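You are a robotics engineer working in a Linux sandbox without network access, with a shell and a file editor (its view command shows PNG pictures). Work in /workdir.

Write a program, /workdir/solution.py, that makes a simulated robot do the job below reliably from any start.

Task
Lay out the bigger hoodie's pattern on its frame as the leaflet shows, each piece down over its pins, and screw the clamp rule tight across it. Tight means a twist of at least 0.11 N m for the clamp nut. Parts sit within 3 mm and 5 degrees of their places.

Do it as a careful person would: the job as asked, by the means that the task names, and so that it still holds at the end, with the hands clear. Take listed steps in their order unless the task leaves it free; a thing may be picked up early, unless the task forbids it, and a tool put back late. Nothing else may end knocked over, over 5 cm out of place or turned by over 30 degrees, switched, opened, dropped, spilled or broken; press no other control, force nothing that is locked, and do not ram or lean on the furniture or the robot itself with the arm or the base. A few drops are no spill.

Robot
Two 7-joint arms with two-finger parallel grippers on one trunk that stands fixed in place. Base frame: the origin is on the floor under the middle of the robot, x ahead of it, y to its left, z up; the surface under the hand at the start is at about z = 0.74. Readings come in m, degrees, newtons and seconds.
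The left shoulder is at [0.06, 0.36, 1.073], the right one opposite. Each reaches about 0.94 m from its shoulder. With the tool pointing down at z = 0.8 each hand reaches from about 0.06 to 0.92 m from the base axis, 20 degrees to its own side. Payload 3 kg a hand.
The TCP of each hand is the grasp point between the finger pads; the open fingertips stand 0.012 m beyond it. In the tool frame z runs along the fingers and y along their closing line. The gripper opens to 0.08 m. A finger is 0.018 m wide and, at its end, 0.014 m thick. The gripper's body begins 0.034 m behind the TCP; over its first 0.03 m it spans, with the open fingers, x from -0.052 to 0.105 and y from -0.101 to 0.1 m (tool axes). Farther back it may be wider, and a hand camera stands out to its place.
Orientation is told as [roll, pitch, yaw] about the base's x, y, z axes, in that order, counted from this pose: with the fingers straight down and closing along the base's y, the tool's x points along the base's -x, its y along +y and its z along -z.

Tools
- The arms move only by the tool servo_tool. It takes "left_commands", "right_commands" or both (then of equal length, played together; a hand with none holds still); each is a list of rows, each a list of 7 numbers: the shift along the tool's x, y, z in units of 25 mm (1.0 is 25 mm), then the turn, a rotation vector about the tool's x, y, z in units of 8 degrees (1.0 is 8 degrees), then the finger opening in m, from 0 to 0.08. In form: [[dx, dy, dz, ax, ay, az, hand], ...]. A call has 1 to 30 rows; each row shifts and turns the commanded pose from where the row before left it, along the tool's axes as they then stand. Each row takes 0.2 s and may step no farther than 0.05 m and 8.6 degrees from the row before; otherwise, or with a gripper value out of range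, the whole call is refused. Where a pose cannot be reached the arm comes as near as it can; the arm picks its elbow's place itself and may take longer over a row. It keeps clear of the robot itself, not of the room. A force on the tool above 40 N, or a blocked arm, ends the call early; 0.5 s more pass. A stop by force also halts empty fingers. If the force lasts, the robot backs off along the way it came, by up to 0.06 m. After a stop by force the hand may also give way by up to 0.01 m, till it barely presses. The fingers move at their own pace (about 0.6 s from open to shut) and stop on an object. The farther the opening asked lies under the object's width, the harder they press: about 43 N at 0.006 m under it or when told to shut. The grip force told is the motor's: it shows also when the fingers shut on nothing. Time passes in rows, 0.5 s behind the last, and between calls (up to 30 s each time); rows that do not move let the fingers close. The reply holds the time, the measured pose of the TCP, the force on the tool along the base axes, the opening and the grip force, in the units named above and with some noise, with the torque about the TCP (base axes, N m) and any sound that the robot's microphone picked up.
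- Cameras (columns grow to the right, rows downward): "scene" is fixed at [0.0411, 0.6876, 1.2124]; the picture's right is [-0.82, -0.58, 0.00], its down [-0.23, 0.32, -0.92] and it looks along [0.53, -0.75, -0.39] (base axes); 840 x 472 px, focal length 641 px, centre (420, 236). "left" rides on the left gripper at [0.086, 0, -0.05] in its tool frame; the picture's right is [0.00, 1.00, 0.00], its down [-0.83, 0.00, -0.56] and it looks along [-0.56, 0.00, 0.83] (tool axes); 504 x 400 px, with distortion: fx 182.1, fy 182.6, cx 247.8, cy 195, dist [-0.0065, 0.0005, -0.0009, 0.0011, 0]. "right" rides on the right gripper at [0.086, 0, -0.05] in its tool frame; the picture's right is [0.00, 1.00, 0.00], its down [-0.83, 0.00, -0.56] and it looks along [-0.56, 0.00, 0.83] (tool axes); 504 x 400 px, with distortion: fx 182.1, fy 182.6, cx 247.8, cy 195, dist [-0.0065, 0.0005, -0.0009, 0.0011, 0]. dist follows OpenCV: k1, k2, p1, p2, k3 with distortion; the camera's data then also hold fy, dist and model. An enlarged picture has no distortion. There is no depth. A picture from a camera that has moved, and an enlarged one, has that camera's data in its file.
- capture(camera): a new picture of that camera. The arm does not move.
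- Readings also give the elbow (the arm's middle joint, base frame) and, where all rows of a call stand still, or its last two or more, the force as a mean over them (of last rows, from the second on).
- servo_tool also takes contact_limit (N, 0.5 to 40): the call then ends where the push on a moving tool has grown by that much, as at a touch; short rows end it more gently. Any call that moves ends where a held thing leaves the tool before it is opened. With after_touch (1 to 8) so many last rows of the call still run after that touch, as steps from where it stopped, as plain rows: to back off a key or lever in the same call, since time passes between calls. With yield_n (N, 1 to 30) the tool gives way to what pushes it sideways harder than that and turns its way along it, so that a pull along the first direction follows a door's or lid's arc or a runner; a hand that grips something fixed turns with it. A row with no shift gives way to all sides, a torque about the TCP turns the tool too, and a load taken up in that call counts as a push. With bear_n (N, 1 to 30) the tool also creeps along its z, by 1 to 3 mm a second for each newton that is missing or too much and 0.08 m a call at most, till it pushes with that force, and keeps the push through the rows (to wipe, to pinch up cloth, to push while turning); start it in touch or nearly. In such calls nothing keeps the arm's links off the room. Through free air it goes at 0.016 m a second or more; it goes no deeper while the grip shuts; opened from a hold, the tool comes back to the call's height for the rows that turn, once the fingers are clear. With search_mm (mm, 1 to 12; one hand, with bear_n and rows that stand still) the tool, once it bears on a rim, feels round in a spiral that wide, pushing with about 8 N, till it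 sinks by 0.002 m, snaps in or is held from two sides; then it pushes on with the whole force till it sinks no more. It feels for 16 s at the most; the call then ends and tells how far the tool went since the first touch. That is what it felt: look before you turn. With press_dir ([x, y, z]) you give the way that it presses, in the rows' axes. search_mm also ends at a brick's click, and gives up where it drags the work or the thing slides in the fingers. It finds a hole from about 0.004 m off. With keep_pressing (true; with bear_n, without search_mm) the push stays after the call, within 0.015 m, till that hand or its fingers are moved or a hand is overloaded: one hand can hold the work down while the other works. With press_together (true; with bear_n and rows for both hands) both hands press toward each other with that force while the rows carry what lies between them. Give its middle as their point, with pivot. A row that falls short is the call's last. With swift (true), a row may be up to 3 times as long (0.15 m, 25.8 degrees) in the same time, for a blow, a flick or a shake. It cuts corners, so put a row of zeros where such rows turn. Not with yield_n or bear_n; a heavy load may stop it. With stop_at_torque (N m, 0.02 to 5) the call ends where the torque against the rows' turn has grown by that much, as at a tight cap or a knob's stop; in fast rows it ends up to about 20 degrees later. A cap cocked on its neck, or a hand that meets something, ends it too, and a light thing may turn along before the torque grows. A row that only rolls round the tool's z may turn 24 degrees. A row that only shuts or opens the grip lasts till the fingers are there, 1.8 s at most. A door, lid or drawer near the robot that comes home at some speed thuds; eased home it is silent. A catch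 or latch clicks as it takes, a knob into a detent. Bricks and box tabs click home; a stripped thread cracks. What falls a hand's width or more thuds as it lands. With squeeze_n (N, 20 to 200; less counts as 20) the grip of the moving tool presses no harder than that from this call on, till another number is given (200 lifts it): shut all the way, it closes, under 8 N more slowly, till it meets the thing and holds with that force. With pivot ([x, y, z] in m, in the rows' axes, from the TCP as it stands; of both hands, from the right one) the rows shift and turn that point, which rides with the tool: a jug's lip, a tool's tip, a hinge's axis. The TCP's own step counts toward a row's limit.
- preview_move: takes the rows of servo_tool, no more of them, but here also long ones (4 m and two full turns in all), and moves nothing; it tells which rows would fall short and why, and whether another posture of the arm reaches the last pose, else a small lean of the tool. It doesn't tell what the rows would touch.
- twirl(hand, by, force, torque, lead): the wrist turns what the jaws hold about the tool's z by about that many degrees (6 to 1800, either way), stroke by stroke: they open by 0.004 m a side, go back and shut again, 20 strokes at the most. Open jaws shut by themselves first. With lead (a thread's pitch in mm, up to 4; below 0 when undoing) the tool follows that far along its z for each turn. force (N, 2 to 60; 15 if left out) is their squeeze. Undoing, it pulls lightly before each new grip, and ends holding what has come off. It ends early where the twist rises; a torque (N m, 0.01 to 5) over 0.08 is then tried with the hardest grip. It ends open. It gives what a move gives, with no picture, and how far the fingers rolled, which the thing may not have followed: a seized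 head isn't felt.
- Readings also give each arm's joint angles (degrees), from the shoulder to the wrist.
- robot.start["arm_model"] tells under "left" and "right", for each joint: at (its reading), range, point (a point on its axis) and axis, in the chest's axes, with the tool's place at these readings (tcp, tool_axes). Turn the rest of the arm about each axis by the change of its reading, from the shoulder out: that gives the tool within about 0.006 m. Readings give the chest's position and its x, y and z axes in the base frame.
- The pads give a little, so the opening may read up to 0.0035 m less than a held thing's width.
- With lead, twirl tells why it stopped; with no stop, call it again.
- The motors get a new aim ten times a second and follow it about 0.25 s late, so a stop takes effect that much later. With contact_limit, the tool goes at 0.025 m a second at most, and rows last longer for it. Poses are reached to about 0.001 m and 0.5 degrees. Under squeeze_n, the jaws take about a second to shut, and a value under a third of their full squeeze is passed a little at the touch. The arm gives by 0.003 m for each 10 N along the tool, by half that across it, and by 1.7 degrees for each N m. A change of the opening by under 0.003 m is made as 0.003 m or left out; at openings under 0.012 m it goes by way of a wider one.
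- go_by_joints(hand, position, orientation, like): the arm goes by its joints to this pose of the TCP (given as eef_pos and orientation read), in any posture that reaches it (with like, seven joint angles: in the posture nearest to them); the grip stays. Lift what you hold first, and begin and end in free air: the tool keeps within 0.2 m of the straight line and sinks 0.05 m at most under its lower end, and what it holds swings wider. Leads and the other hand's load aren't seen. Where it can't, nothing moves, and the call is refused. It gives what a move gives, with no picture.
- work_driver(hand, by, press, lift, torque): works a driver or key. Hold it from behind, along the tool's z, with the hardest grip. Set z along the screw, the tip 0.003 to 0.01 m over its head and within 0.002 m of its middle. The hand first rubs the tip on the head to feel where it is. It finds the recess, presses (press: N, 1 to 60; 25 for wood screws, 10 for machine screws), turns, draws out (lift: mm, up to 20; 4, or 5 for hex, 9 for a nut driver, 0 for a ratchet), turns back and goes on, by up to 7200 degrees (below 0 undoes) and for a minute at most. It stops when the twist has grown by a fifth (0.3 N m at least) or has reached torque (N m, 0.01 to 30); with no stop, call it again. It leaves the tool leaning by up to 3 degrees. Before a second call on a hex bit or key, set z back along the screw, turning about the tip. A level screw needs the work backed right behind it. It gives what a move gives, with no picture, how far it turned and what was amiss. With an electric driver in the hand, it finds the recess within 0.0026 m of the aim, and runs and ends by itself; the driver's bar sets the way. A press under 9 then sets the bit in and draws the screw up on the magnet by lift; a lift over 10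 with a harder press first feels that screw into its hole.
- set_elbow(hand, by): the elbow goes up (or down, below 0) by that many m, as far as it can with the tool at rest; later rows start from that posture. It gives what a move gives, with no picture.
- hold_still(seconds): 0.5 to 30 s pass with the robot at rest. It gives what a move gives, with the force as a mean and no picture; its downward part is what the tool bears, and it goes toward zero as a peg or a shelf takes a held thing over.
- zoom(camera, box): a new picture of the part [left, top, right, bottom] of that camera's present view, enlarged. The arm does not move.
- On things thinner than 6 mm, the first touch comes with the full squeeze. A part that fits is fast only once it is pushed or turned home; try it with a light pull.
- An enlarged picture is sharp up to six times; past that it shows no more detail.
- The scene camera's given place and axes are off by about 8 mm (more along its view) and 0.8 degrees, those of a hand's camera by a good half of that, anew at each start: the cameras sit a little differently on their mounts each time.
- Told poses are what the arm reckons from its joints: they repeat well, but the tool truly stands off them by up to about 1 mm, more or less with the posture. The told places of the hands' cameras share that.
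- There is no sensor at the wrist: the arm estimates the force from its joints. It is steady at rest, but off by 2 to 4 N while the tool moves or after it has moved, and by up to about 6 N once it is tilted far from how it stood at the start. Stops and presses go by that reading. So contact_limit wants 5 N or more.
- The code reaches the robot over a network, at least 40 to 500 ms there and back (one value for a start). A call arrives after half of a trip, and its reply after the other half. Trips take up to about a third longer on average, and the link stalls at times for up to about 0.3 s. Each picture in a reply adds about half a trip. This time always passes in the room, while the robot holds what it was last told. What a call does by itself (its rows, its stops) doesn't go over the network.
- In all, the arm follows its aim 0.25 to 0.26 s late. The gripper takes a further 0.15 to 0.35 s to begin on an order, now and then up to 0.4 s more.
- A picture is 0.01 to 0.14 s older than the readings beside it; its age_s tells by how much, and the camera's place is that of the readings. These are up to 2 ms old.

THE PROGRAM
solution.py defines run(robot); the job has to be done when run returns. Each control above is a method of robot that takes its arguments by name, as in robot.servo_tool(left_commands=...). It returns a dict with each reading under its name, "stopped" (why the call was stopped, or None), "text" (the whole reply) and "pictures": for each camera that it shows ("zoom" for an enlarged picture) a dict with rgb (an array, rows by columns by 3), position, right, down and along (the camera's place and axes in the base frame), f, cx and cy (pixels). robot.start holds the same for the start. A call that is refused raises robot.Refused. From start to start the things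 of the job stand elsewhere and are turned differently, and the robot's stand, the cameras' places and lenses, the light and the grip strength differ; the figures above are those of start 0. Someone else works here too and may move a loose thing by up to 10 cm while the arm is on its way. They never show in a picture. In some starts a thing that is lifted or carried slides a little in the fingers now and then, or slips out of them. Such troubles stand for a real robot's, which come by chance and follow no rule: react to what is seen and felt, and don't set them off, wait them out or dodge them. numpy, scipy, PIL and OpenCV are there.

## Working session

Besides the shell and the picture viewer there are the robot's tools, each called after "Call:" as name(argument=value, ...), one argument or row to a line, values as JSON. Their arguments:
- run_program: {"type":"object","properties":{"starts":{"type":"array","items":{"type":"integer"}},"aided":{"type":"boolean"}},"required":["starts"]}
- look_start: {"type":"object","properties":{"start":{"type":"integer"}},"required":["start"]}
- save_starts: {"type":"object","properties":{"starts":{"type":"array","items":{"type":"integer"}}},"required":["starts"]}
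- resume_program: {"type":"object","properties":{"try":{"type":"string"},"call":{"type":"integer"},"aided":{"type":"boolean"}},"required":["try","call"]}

Start 0 reads:
time_s: 0.0
left_eef_pos: [0.5029, 0.2569, 1.0469]
left_orientation: [0.1, 0.2, -0.1]
left_ft_force: [0.0, 0.0, 0.0]
left_ft_torque: [0.0, 0.0, 0.0]
left_gripper_width: 0.08
left_grip_force: 0.0
left_joint angles: [7.2, -14.2, 5.7, 138.0, 1.6, 56.3, 11.7]
left_elbow: [0.061, 0.3521, 1.3988]
right_eef_pos: [0.644, -0.1236, 1.0517]
right_orientation: [-0.1, 0.0, 0.0]
right_ft_force: [0.0, 0.0, 0.0]
right_ft_torque: [0.0, 0.0, 0.0]
right_gripper_width: 0.08
right_grip_force: 0.1
right_joint angles: [17.5, 15.1, 5.0, 101.5, -1.5, 63.5, 23.0]
right_elbow: [0.2119, -0.304, 1.3569]
chest position: [-0.0, 0.0001, 1.0731]
chest axes: [[1.0, 0.0, 0.0], [0.0, 1.0, 0.0], [0.0, 0.0, 1.0]]
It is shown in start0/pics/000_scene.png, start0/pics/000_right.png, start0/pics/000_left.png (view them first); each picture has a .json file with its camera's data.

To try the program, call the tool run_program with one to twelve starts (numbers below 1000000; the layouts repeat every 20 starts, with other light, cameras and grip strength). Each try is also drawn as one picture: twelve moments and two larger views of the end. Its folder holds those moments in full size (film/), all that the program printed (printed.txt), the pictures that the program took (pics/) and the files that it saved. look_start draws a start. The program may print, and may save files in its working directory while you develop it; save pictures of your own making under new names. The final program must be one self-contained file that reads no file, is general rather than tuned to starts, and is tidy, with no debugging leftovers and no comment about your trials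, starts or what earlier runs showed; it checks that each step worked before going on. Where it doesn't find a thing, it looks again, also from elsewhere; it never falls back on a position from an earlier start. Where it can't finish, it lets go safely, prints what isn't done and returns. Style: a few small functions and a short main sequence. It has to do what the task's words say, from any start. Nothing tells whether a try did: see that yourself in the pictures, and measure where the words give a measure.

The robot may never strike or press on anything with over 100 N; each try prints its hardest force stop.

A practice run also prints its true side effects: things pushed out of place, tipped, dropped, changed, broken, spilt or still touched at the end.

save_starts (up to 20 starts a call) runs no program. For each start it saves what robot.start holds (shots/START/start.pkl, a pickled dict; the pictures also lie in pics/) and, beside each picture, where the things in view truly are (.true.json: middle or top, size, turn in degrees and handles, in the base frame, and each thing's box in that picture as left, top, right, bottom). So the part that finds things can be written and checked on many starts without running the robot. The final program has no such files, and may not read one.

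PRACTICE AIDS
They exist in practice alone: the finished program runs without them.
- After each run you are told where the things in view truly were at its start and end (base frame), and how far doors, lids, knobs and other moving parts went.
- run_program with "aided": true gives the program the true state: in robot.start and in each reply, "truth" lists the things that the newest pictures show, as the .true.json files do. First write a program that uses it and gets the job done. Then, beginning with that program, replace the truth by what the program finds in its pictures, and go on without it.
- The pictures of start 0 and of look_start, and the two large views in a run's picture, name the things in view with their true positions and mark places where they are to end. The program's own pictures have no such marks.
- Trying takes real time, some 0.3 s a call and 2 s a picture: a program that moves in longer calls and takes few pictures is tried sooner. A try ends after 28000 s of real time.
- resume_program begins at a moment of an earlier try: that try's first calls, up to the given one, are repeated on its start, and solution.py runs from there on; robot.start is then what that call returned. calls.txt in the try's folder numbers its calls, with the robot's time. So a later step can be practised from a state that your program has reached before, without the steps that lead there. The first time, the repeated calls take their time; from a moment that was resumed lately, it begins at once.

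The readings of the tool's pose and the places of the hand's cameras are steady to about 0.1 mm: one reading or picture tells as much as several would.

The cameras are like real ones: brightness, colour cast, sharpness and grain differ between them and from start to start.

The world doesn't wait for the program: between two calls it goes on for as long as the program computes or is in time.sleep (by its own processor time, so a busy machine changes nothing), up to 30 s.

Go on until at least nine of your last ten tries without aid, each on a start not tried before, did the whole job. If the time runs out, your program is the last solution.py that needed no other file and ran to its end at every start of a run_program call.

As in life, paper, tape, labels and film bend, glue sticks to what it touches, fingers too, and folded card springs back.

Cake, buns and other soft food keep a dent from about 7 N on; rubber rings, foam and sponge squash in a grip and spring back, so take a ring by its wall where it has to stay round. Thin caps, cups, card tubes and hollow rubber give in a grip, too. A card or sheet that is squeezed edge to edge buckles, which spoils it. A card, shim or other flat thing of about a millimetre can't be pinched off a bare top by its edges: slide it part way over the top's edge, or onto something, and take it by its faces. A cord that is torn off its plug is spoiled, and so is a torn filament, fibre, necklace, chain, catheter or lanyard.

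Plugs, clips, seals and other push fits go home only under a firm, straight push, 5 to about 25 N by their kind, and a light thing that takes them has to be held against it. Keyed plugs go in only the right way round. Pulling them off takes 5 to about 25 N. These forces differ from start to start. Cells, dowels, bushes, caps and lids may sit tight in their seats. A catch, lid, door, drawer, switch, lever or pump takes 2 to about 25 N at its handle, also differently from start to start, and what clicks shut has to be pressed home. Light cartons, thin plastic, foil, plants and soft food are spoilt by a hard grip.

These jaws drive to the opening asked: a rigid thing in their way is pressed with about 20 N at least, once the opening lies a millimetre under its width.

```bash
cd /workdir; ls -laR . | head -50; cat start0/pics/*.json; nproc; python3 -c "import cv2, numpy, scipy; print(cv2.__version__, numpy.__version__, scipy.__version__)"
```

```text
.:
total 16
drwxr-xr-x  4 agent agent 4096 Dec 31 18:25 .
drwxr-xr-x 22 root  root  4096 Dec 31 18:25 ..
drwxr-xr-x  2 agent agent 4096 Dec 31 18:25 pics
drwxr-xr-x  3 agent agent 4096 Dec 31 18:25 start0

./pics:
total 8
drwxr-xr-x 2 agent agent 4096 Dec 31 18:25 .
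drwxr-xr-x 4 agent agent 4096 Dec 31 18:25 ..

./start0:
total 12
drwxr-xr-x 3 agent agent 4096 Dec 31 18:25 .
drwxr-xr-x 4 agent agent 4096 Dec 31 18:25 ..
drwxr-xr-x 2 agent agent 4096 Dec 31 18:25 pics

./start0/pics:
total 1200
drwxr-xr-x 2 agent agent   4096 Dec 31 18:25 .
drwxr-xr-x 3 agent agent   4096 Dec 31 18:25 ..
-rw-r--r-- 1 agent agent    272 Jan  1  1970 000_left.json
-rw-r--r-- 1 agent agent 292756 Jan  1  1970 000_left.png
-rw-r--r-- 1 agent agent    274 Jan  1  1970 000_right.json
-rw-r--r-- 1 agent agent 326962 Jan  1  1970 000_right.png
-rw-r--r-- 1 agent agent    199 Jan  1  1970 000_scene.json
-rw-r--r-- 1 agent agent 583436 Jan  1  1970 000_scene.png
{"position": [0.4176, 0.2573, 1.0969], "right": [0.0011, 1.0, 0.0008], "down": [0.829, -0.0013, 0.5593], "along": [0.5594, 0.0001, -0.829], "f": 182.1, "cx": 247.8, "cy": 195.0, "fy": 182.6, "dist": [-0.0065, 0.0005, -0.0009, 0.0011, 0], "model": "radial", "age_s": 0.016}{"position": [0.5575, -0.1233, 1.1023], "right": [0.0005, 1.0, -0.0015], "down": [0.827, 0.0005, 0.5621], "along": [0.5621, -0.0016, -0.827], "f": 182.1, "cx": 247.8, "cy": 195.0, "fy": 182.6, "dist": [-0.0065, 0.0005, -0.0009, 0.0011, 0], "model": "radial", "age_s": 0.029}{"position": [0.0411, 0.6876, 1.2124], "right": [-0.8167, -0.5771, 0.0], "down": [-0.2255, 0.3191, -0.9205], "along": [0.5312, -0.7518, -0.3907], "f": 641.1, "cx": 420.0, "cy": 236.0, "age_s": 0.051}2
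4.12.0 2.3.5 1.16.1
```

View /workdir/start0/pics/000_scene.png

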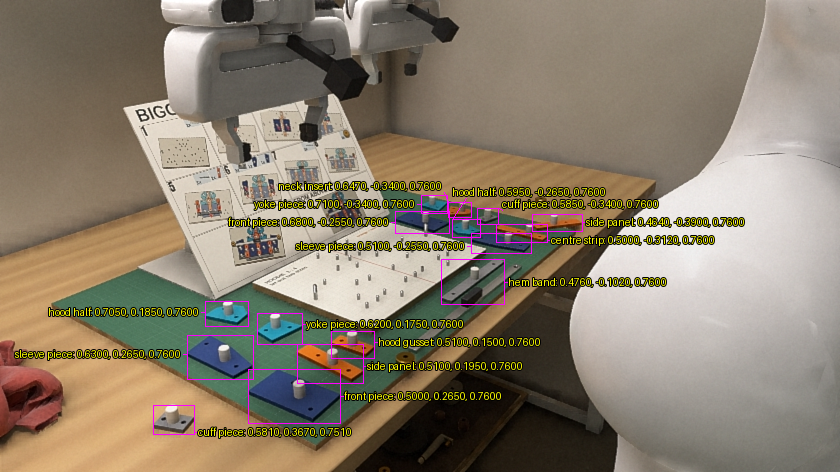

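View /workdir/start0/pics/000_right.png

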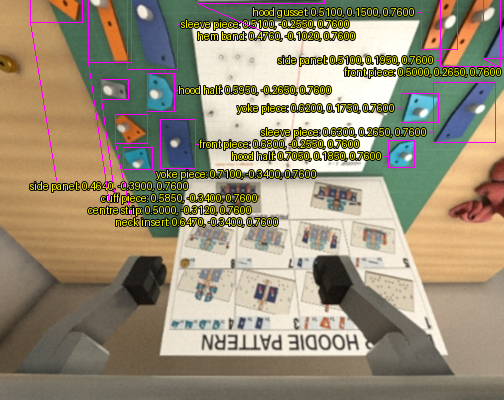

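View /workdir/start0/pics/000_left.png

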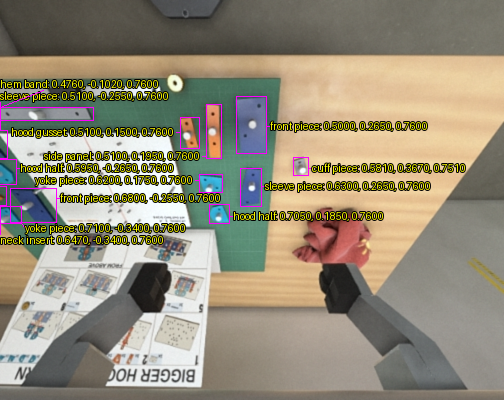

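Call:
save_starts(
  starts=[0,1,2,3,4,5,6,7,8,9,10,11,12,13,14,15,16,17,18,19],
)

```text
shots/0: start.pkl, pics/000_scene.true.json, pics/000_right.true.json, pics/000_left.true.json
shots/1: start.pkl, pics/000_scene.true.json, pics/000_right.true.json, pics/000_left.true.json
shots/2: start.pkl, pics/000_scene.true.json, pics/000_right.true.json, pics/000_left.true.json
shots/3: start.pkl, pics/000_scene.true.json, pics/000_right.true.json, pics/000_left.true.json
shots/4: start.pkl, pics/000_scene.true.json, pics/000_right.true.json, pics/000_left.true.json
shots/5: start.pkl, pics/000_scene.true.json, pics/000_right.true.json, pics/000_left.true.json
shots/6: start.pkl, pics/000_scene.true.json, pics/000_right.true.json, pics/000_left.true.json
shots/7: start.pkl, pics/000_scene.true.json, pics/000_right.true.json, pics/000_left.true.json
shots/8: start.pkl, pics/000_scene.true.json, pics/000_right.true.json, pics/000_left.true.json
shots/9: start.pkl, pics/000_scene.true.json, pics/000_right.true.json, pics/000_left.true.json
shots/10: start.pkl, pics/000_scene.true.json, pics/000_right.true.json, pics/000_left.true.json
shots/11: start.pkl, pics/000_scene.true.json, pics/000_right.true.json, pics/000_left.true.json
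shots/12: start.pkl, pics/000_scene.true.json, pics/000_right.true.json, pics/000_left.true.json
shots/13: start.pkl, pics/000_scene.true.json, pics/000_right.true.json, pics/000_left.true.json
shots/14: start.pkl, pics/000_scene.true.json, pics/000_right.true.json, pics/000_left.true.json
shots/15: start.pkl, pics/000_scene.true.json, pics/000_right.true.json, pics/000_left.true.json
shots/16: start.pkl, pics/000_scene.true.json, pics/000_right.true.json, pics/000_left.true.json
shots/17: start.pkl, pics/000_scene.true.json, pics/000_right.true.json, pics/000_left.true.json
shots/18: start.pkl, pics/000_scene.true.json, pics/000_right.true.json, pics/000_left.true.json
shots/19: start.pkl, pics/000_scene.true.json, pics/000_right.true.json, pics/000_left.true.json
```

Call:
look_start(
  start=1,
)

```text
time_s: 0.0
left_eef_pos: [0.5193, 0.3577, 1.0825]
left_orientation: [0.0, 0.0, 0.0]
left_ft_force: [0.0, 0.0, 0.0]
left_ft_torque: [0.0, 0.0, 0.0]
left_gripper_width: 0.0801
left_grip_force: 0.0
left_joint angles: [0.5, -15.6, -0.2, 134.0, 0.0, 61.7, 0.4]
left_elbow: [0.054, 0.36, 1.4001]
right_eef_pos: [0.4064, -0.0579, 1.0838]
right_orientation: [0.0, 0.0, 0.1]
right_ft_force: [0.0, 0.0, 0.0]
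right_ft_torque: [0.0, 0.0, 0.0]
right_gripper_width: 0.0801
right_grip_force: 0.1
right_joint angles: [31.6, -15.8, 8.9, 133.8, 2.7, 61.9, 38.9]
right_elbow: [0.047, -0.3529, 1.399]
chest position: [0.0001, 0.0001, 1.073]
chest axes: [[1.0, 0.0004, 0.0], [-0.0004, 1.0, 0.0], [0.0, 0.0, 1.0]]
pictures: runs/002_start1/pics/000_scene.png, runs/002_start1/pics/000_right.png, runs/002_start1/pics/000_left.png
```

View /workdir/runs/002_start1/pics/000_scene.png

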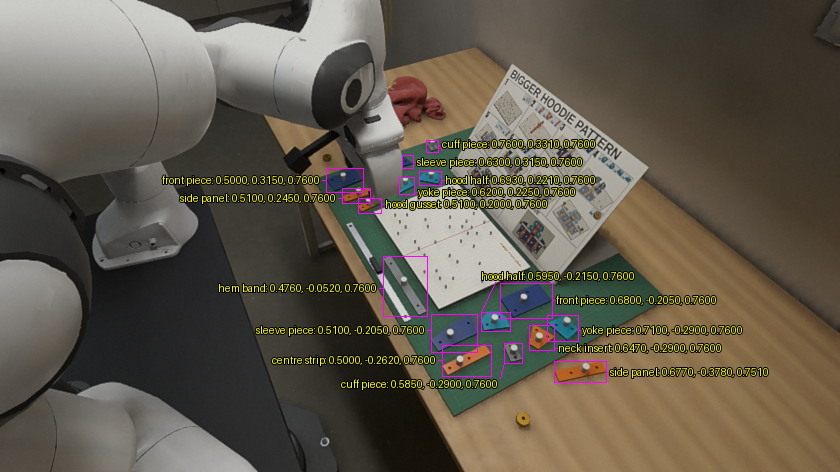

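```bash
cd /workdir; ls shots/0 shots/0/pics; python3 -c "
import json
for c in ['scene','left','right']:
    d=json.load(open(f'shots/0/pics/000_{c}.true.json'))
    print(c, type(d))
    if isinstance(d,dict):
        for k,v in d.items(): print(k, v if not isinstance(v,list) else '\n'.join(map(str,v)))
    else:
        for v in d: print(v)
    break
import pickle
s=pickle.load(open('shots/0/start.pkl','rb'))
for k,v in s.items():
    if k!='pictures': print(k, v)
"
```

```text
shots/0:
pics
start.pkl

shots/0/pics:
000_left.json
000_left.png
000_left.true.json
000_right.json
000_right.png
000_right.true.json
000_scene.json
000_scene.png
000_scene.true.json
scene <class 'dict'>
time_s 0.0
things {'name': 'front piece', 'centre': [0.5, 0.265, 0.76], 'size': [0.049, 0.094, 0.023], 'yaw': -86.0, 'tilt': 0, 'foot_top_z': [0.749, 0.772], 'box': [248, 369, 340, 423]}
{'name': 'front piece', 'centre': [0.68, -0.255, 0.76], 'size': [0.049, 0.094, 0.023], 'yaw': -93.0, 'tilt': 0, 'foot_top_z': [0.749, 0.772], 'box': [395, 211, 449, 233]}
{'name': 'yoke piece', 'centre': [0.71, -0.34, 0.76], 'size': [0.049, 0.043, 0.023], 'yaw': -78.0, 'tilt': 0, 'foot_top_z': [0.749, 0.772], 'box': [421, 195, 447, 213]}
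{'name': 'yoke piece', 'centre': [0.62, 0.175, 0.76], 'size': [0.049, 0.043, 0.023], 'yaw': -98.0, 'tilt': 0, 'foot_top_z': [0.749, 0.772], 'box': [257, 313, 302, 344]}
{'name': 'side panel', 'centre': [0.51, 0.195, 0.76], 'size': [0.021, 0.094, 0.023], 'yaw': -93.0, 'tilt': 0, 'foot_top_z': [0.749, 0.772], 'box': [297, 344, 363, 383]}
{'name': 'side panel', 'centre': [0.464, -0.39, 0.76], 'size': [0.021, 0.094, 0.023], 'yaw': 142.0, 'tilt': 0, 'foot_top_z': [0.749, 0.772], 'box': [532, 214, 582, 231]}
{'name': 'sleeve piece', 'centre': [0.51, -0.255, 0.76], 'size': [0.043, 0.098, 0.023], 'yaw': -87.0, 'tilt': 0, 'foot_top_z': [0.749, 0.772], 'box': [471, 233, 531, 253]}
{'name': 'sleeve piece', 'centre': [0.63, 0.265, 0.76], 'size': [0.043, 0.098, 0.023], 'yaw': -94.0, 'tilt': 0, 'foot_top_z': [0.749, 0.772], 'box': [187, 335, 253, 379]}
{'name': 'cuff piece', 'centre': [0.581, 0.367, 0.751], 'size': [0.036, 0.022, 0.023], 'yaw': -159.0, 'tilt': 0, 'foot_top_z': [0.74, 0.763], 'box': [153, 405, 194, 434]}
{'name': 'cuff piece', 'centre': [0.585, -0.34, 0.76], 'size': [0.036, 0.022, 0.023], 'yaw': -104.0, 'tilt': 0, 'foot_top_z': [0.749, 0.772], 'box': [477, 208, 498, 224]}
{'name': 'hood half', 'centre': [0.705, 0.185, 0.76], 'size': [0.04, 0.053, 0.023], 'yaw': -75.0, 'tilt': 0, 'foot_top_z': [0.749, 0.772], 'box': [205, 301, 248, 326]}
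{'name': 'hood half', 'centre': [0.595, -0.265, 0.76], 'size': [0.04, 0.053, 0.023], 'yaw': -110.0, 'tilt': 0, 'foot_top_z': [0.749, 0.772], 'box': [452, 219, 480, 237]}
{'name': 'centre strip', 'centre': [0.5, -0.312, 0.76], 'size': [0.02, 0.094, 0.023], 'yaw': -90.0, 'tilt': 0, 'foot_top_z': [0.749, 0.772], 'box': [496, 224, 547, 242]}
{'name': 'neck insert', 'centre': [0.647, -0.34, 0.76], 'size': [0.046, 0.043, 0.023], 'yaw': -65.0, 'tilt': 0, 'foot_top_z': [0.749, 0.772], 'box': [448, 202, 471, 217]}
{'name': 'hood gusset', 'centre': [0.51, 0.15, 0.76], 'size': [0.02, 0.053, 0.023], 'yaw': -85.0, 'tilt': 0, 'foot_top_z': [0.749, 0.772], 'box': [331, 331, 374, 358]}
{'name': 'hem band', 'centre': [0.476, -0.102, 0.76], 'size': [0.164, 0.018, 0.023], 'yaw': -90.0, 'tilt': 0, 'foot_top_z': [0.749, 0.772], 'box': [441, 259, 504, 304]}
stopped None
text time_s: 0.0
left_eef_pos: [0.5029, 0.2569, 1.0469]
left_orientation: [0.1, 0.2, -0.1]
left_ft_force: [0.0, 0.0, 0.0]
left_ft_torque: [0.0, 0.0, 0.0]
left_gripper_width: 0.08
left_grip_force: 0.0
left_joint angles: [7.2, -14.2, 5.7, 138.0, 1.6, 56.3, 11.7]
left_elbow: [0.061, 0.3521, 1.3988]
right_eef_pos: [0.644, -0.1236, 1.0517]
right_orientation: [-0.1, 0.0, 0.0]
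right_ft_force: [0.0, 0.0, 0.0]
right_ft_torque: [0.0, 0.0, 0.0]
right_gripper_width: 0.08
right_grip_force: 0.1
right_joint angles: [17.5, 15.1, 5.0, 101.5, -1.5, 63.5, 23.0]
right_elbow: [0.2119, -0.304, 1.3569]
chest position: [-0.0, 0.0001, 1.0731]
chest axes: [[1.0, 0.0, 0.0], [0.0, 1.0, 0.0], [0.0, 0.0, 1.0]]
time_s 0.0
left_eef_pos [0.5029, 0.2569, 1.0469]
left_orientation [0.1, 0.2, -0.1]
left_ft_force [0.0, 0.0, 0.0]
left_ft_torque [0.0, 0.0, 0.0]
left_gripper_width 0.08
left_grip_force 0.0
left_joint angles [7.2, -14.2, 5.7, 138.0, 1.6, 56.3, 11.7]
left_elbow [0.061, 0.3521, 1.3988]
right_eef_pos [0.644, -0.1236, 1.0517]
right_orientation [-0.1, 0.0, 0.0]
right_ft_force [0.0, 0.0, 0.0]
right_ft_torque [0.0, 0.0, 0.0]
right_gripper_width 0.08
right_grip_force 0.1
right_joint angles [17.5, 15.1, 5.0, 101.5, -1.5, 63.5, 23.0]
right_elbow [0.2119, -0.304, 1.3569]
chest position [-0.0, 0.0001, 1.0731]
chest axes [[1.0, 0.0, 0.0], [0.0, 1.0, 0.0], [0.0, 0.0, 1.0]]
arm_model {'left': {'at': [7.23, -14.23, 5.66, 138.02, 1.63, 56.34, 11.75], 'range': [[-164.0, 164.0], [-99.0, 99.0], [-164.0, 164.0], [6.0, 174.0], [-164.0, 164.0], [-33.0, 179.0], [-209.0, 119.0]], 'point': [[0.06, 0.36, 0.0], [0.06, 0.36, 0.0], [-0.0171, 0.3698, 0.3063], [0.0609, 0.3517, 0.3265], [0.4175, 0.2748, 0.1811], [0.4175, 0.2748, 0.1811], [0.5033, 0.257, 0.0738]], 'axis': [[0.0, 0.0, -1.0], [0.1258, 0.9921, 0.0], [0.2439, -0.0309, -0.9693], [0.22, 0.9752, 0.0242], [-0.813, 0.1696, 0.557], [0.2045, 0.9789, 0.0006], [0.0031, -0.0012, 1.0]], 'slides': [False, False, False, False, False, False, False], 'tcp': [0.503, 0.2571, -0.0262], 'tool_axes': [[-1.0, 0.0009, 0.0031], [0.0009, 1.0, 0.0012], [-0.0031, 0.0012, -1.0]]}, 'right': {'at': [17.51, 15.1, 5.02, 101.51, -1.52, 63.47, 23.05], 'range': [[-164.0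, 164.0], [-99.0, 99.0], [-164.0, 164.0], [6.0, 174.0], [-164.0, 164.0], [-33.0, 179.0], [-209.0, 119.0]], 'point': [[0.06, -0.36, 0.0], [0.06, -0.36, 0.0], [0.1385, -0.3352, 0.3051], [0.212, -0.3045, 0.2837], [0.5629, -0.1577, 0.1858], [0.5629, -0.1577, 0.1858], [0.6439, -0.1234, 0.0788]], 'axis': [[0.0, 0.0, 1.0], [-0.3009, 0.9537, 0.0], [0.2485, 0.0784, 0.9655], [-0.3803, 0.9246, 0.0228], [0.8234, 0.3497, -0.447], [-0.3913, 0.9203, -0.0009], [0.0, -0.001, -1.0]], 'slides': [False, False, False, False, False, False, False], 'tcp': [0.6439, -0.1235, -0.0212], 'tool_axes': [[-1.0, 0.0002, 0.0], [0.0002, 1.0, -0.001], [0.0, -0.001, -1.0]]}}
```

```bash
cd /workdir; mkdir -p tmp; python3 -c "
import json,cv2,numpy as np
for g in range(0,20,6):
    ims=[]
    for s in range(g,g+6):
        if s<20:
            im=cv2.imread(f'shots/{s}/pics/000_scene.png'); cv2.putText(im,str(s),(10,30),0,1,(0,0,255),2)
        else: im=np.zeros((472,840,3),np.uint8)
        ims.append(im)
    cv2.imwrite(f'tmp/m{g}.png',np.vstack([np.hstack(ims[i:i+2]) for i in (0,2,4)]))
for s in range(20):
    T={}
    for c in ['scene','left','right']:
        d=json.load(open(f'shots/{s}/pics/000_{c}.true.json'))
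        for t in d['things']: T[(t['name'],tuple(t['centre']))]=t
    print(s, len(T), '; '.join(f\"{k[0][:5]} {k[1][0]*1000:.0f},{k[1][1]*1000:.0f},{k[1][2]*1000:.0f},{t['yaw']:.0f}\" for k,t in sorted(T.items())))
"
```

```text
0 16 centr 500,-312,760,-90; cuff  581,367,751,-159; cuff  585,-340,760,-104; front 500,265,760,-86; front 680,-255,760,-93; hem b 476,-102,760,-90; hood  510,150,760,-85; hood  595,-265,760,-110; hood  705,185,760,-75; neck  647,-340,760,-65; side  464,-390,760,142; side  510,195,760,-93; sleev 510,-255,760,-87; sleev 630,265,760,-94; yoke  620,175,760,-98; yoke  710,-340,760,-78
1 16 centr 500,-262,760,-90; cuff  585,-290,760,-104; cuff  760,331,760,85; front 500,315,760,-86; front 680,-205,760,-93; hem b 476,-52,760,-90; hood  510,200,760,-85; hood  595,-215,760,-110; hood  693,221,760,46; neck  647,-290,760,-65; side  510,245,760,-93; side  677,-378,751,74; sleev 510,-205,760,-87; sleev 630,315,760,-94; yoke  620,225,760,-98; yoke  710,-290,760,-78
2 16 centr 400,-362,760,-90; cuff  485,-390,760,-104; cuff  619,248,760,22; front 400,215,760,-86; front 580,-305,760,-93; hem b 376,-152,760,-90; hood  410,100,760,-85; hood  495,-315,760,-110; hood  605,135,760,-75; neck  547,-390,760,-65; side  489,346,751,-25; side  582,-514,751,-162; sleev 410,-305,760,-87; sleev 530,215,760,-94; yoke  520,125,760,-98; yoke  621,-379,760,-5
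3 16 centr 450,-362,760,-90; cuff  535,-390,760,-104; cuff  722,168,760,-108; front 450,215,760,-86; front 630,-305,760,-93; hem b 426,-152,760,-90; hood  492,104,760,84; hood  545,-315,760,-110; hood  655,135,760,-75; neck  597,-390,760,-65; side  460,145,760,-93; side  467,-499,751,131; sleev 460,-305,760,-87; sleev 580,215,760,-94; yoke  570,125,760,-98; yoke  660,-390,760,-78
4 16 centr 450,-312,760,-90; cuff  535,-340,760,-104; cuff  746,292,760,-90; front 450,265,760,-86; front 630,-255,760,-93; hem b 426,-102,760,-90; hood  460,150,760,-85; hood  545,-265,760,-110; hood  655,185,760,-75; neck  597,-340,760,-65; side  460,195,760,-93; side  489,-463,751,-36; sleev 460,-255,760,-87; sleev 580,265,760,-94; yoke  556,165,760,12; yoke  660,-340,760,-78
5 16 centr 350,-312,760,-90; cuff  435,-340,760,-104; cuff  583,384,751,-179; front 350,265,760,-86; front 530,-255,760,-93; hem b 326,-102,760,-90; hood  386,149,760,71; hood  445,-265,760,-110; hood  555,185,760,-75; neck  497,-340,760,-65; side  360,195,760,-93; side  423,-467,751,-111; sleev 360,-255,760,-87; sleev 480,265,760,-94; yoke  470,175,760,-98; yoke  560,-340,760,-78
6 16 centr 350,-312,760,-90; cuff  435,-340,760,-104; cuff  626,239,760,61; front 350,265,760,-86; front 530,-255,760,-93; hem b 326,-102,760,-90; hood  328,48,760,-165; hood  445,-265,760,-110; hood  555,185,760,-75; neck  497,-340,760,-65; side  318,-443,751,-48; side  477,381,751,98; sleev 360,-255,760,-87; sleev 480,265,760,-94; yoke  470,175,760,-98; yoke  560,-340,760,-78
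7 16 centr 450,-262,760,-90; cuff  535,-290,760,-104; cuff  750,352,760,129; front 450,315,760,-86; front 630,-205,760,-93; hem b 426,-52,760,-90; hood  460,200,760,-85; hood  545,-215,760,-110; hood  641,215,760,-147; neck  597,-290,760,-65; side  585,440,751,22; side  664,-403,751,39; sleev 460,-205,760,-87; sleev 580,315,760,-94; yoke  570,225,760,-98; yoke  660,-290,760,-78
8 16 centr 350,-312,760,-90; cuff  435,-340,760,-104; cuff  612,298,760,-24; front 350,265,760,-86; front 530,-255,760,-93; hem b 326,-102,760,-90; hood  315,184,760,154; hood  445,-265,760,-110; hood  555,185,760,-75; neck  497,-340,760,-65; side  402,-418,757,129; side  493,374,751,-73; sleev 360,-255,760,-87; sleev 480,265,760,-94; yoke  426,153,760,-5; yoke  560,-340,760,-78
9 16 centr 500,-312,760,-90; cuff  585,-340,760,-104; cuff  776,341,749,168; front 500,265,760,-86; front 680,-255,760,-93; hem b 476,-102,760,-90; hood  510,150,760,-85; hood  595,-265,760,-110; hood  705,185,760,-75; neck  647,-340,760,-65; side  463,-385,760,7; side  510,195,760,-93; sleev 510,-255,760,-87; sleev 630,265,760,-94; yoke  620,175,760,-98; yoke  710,-340,760,-78
10 16 centr 500,-362,760,-90; cuff  585,-390,760,-104; cuff  674,283,751,163; front 500,215,760,-86; front 680,-305,760,-93; hem b 476,-152,760,-90; hood  510,100,760,-85; hood  595,-315,760,-110; hood  705,135,760,-75; neck  647,-390,760,-65; side  548,-484,756,-164; side  635,356,751,-96; sleev 510,-305,760,-87; sleev 630,215,760,-94; yoke  620,125,760,-98; yoke  710,-390,760,-78
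11 16 centr 450,-262,760,-90; cuff  535,-290,760,-104; cuff  719,412,751,-114; front 450,315,760,-86; front 630,-205,760,-93; hem b 426,-52,760,-90; hood  460,200,760,-85; hood  545,-215,760,-110; hood  655,235,760,-75; neck  597,-290,760,-65; side  460,245,760,-93; side  666,-400,751,-46; sleev 460,-205,760,-87; sleev 580,315,760,-94; yoke  570,225,760,-98; yoke  660,-290,760,-78
12 16 centr 550,-262,760,-90; cuff  635,-290,760,-104; cuff  637,432,751,96; front 550,315,760,-86; front 730,-205,760,-93; hem b 526,-52,760,-90; hood  537,239,760,-61; hood  645,-215,760,-110; hood  755,235,760,-75; neck  697,-290,760,-65; side  513,-367,756,-120; side  784,364,760,173; sleev 560,-205,760,-87; sleev 680,315,760,-94; yoke  670,225,760,-98; yoke  760,-290,760,-78
13 16 centr 500,-262,760,-90; cuff  585,-290,760,-104; cuff  788,319,760,-82; front 500,315,760,-86; front 680,-205,760,-93; hem b 476,-52,760,-90; hood  510,200,760,-85; hood  595,-215,760,-110; hood  705,235,760,-75; neck  647,-290,760,-65; side  505,-334,760,-59; side  514,451,751,-8; sleev 510,-205,760,-87; sleev 630,315,760,-94; yoke  620,225,760,-98; yoke  710,-290,760,-78
14 16 centr 350,-212,760,-90; cuff  435,-240,760,-104; cuff  554,471,751,-26; front 350,365,760,-86; front 530,-155,760,-93; hem b 326,-2,760,-90; hood  360,250,760,-85; hood  445,-165,760,-110; hood  555,285,760,-75; neck  497,-240,760,-65; side  323,-320,751,-65; side  360,295,760,-93; sleev 360,-155,760,-87; sleev 480,365,760,-94; yoke  470,275,760,-98; yoke  578,-248,760,117
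15 16 centr 450,-312,760,-90; cuff  541,-350,760,101; cuff  773,294,760,-147; front 450,265,760,-86; front 630,-255,760,-93; hem b 426,-102,760,-90; hood  460,150,760,-85; hood  545,-265,760,-110; hood  641,173,760,28; neck  597,-340,760,-65; side  364,-257,757,12; side  438,203,760,-82; sleev 460,-255,760,-87; sleev 580,265,760,-94; yoke  570,175,760,-98; yoke  660,-340,760,-78
16 16 centr 450,-312,760,-90; cuff  535,-340,760,-104; cuff  759,269,760,22; front 450,265,760,-86; front 630,-255,760,-93; hem b 426,-102,760,-90; hood  460,150,760,-85; hood  545,-265,760,-110; hood  655,185,760,-75; neck  597,-340,760,-65; side  460,195,760,-93; side  549,-435,751,87; sleev 460,-255,760,-87; sleev 580,265,760,-94; yoke  574,157,760,1; yoke  673,-346,760,44
17 16 centr 450,-362,760,-90; cuff  535,-390,760,-104; cuff  742,188,760,41; front 450,215,760,-86; front 630,-305,760,-93; hem b 426,-152,760,-90; hood  424,4,760,177; hood  545,-315,760,-110; hood  655,135,760,-75; neck  597,-390,760,-65; side  481,-483,756,-173; side  643,322,751,72; sleev 408,-291,760,93; sleev 580,215,760,-94; yoke  570,125,760,-98; yoke  660,-390,760,-78
18 16 centr 468,-293,760,170; cuff  535,-290,760,-104; cuff  744,376,757,44; front 450,315,760,-86; front 630,-205,760,-93; hem b 426,-52,760,-90; hood  460,200,760,-85; hood  545,-215,760,-110; hood  655,235,760,-75; neck  597,-290,760,-65; side  460,245,760,-93; side  551,-387,751,93; sleev 460,-205,760,-87; sleev 580,315,760,-94; yoke  544,223,760,82; yoke  660,-290,760,-78
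19 16 centr 500,-312,760,-90; cuff  585,-340,760,-104; cuff  715,353,751,-14; front 500,265,760,-86; front 680,-255,760,-93; hem b 476,-102,760,-90; hood  475,168,760,37; hood  595,-265,760,-110; hood  705,185,760,-75; neck  647,-340,760,-65; side  414,191,756,-179; side  478,-394,760,26; sleev 510,-255,760,-87; sleev 630,265,760,-94; yoke  620,175,760,-98; yoke  710,-340,760,-78
```

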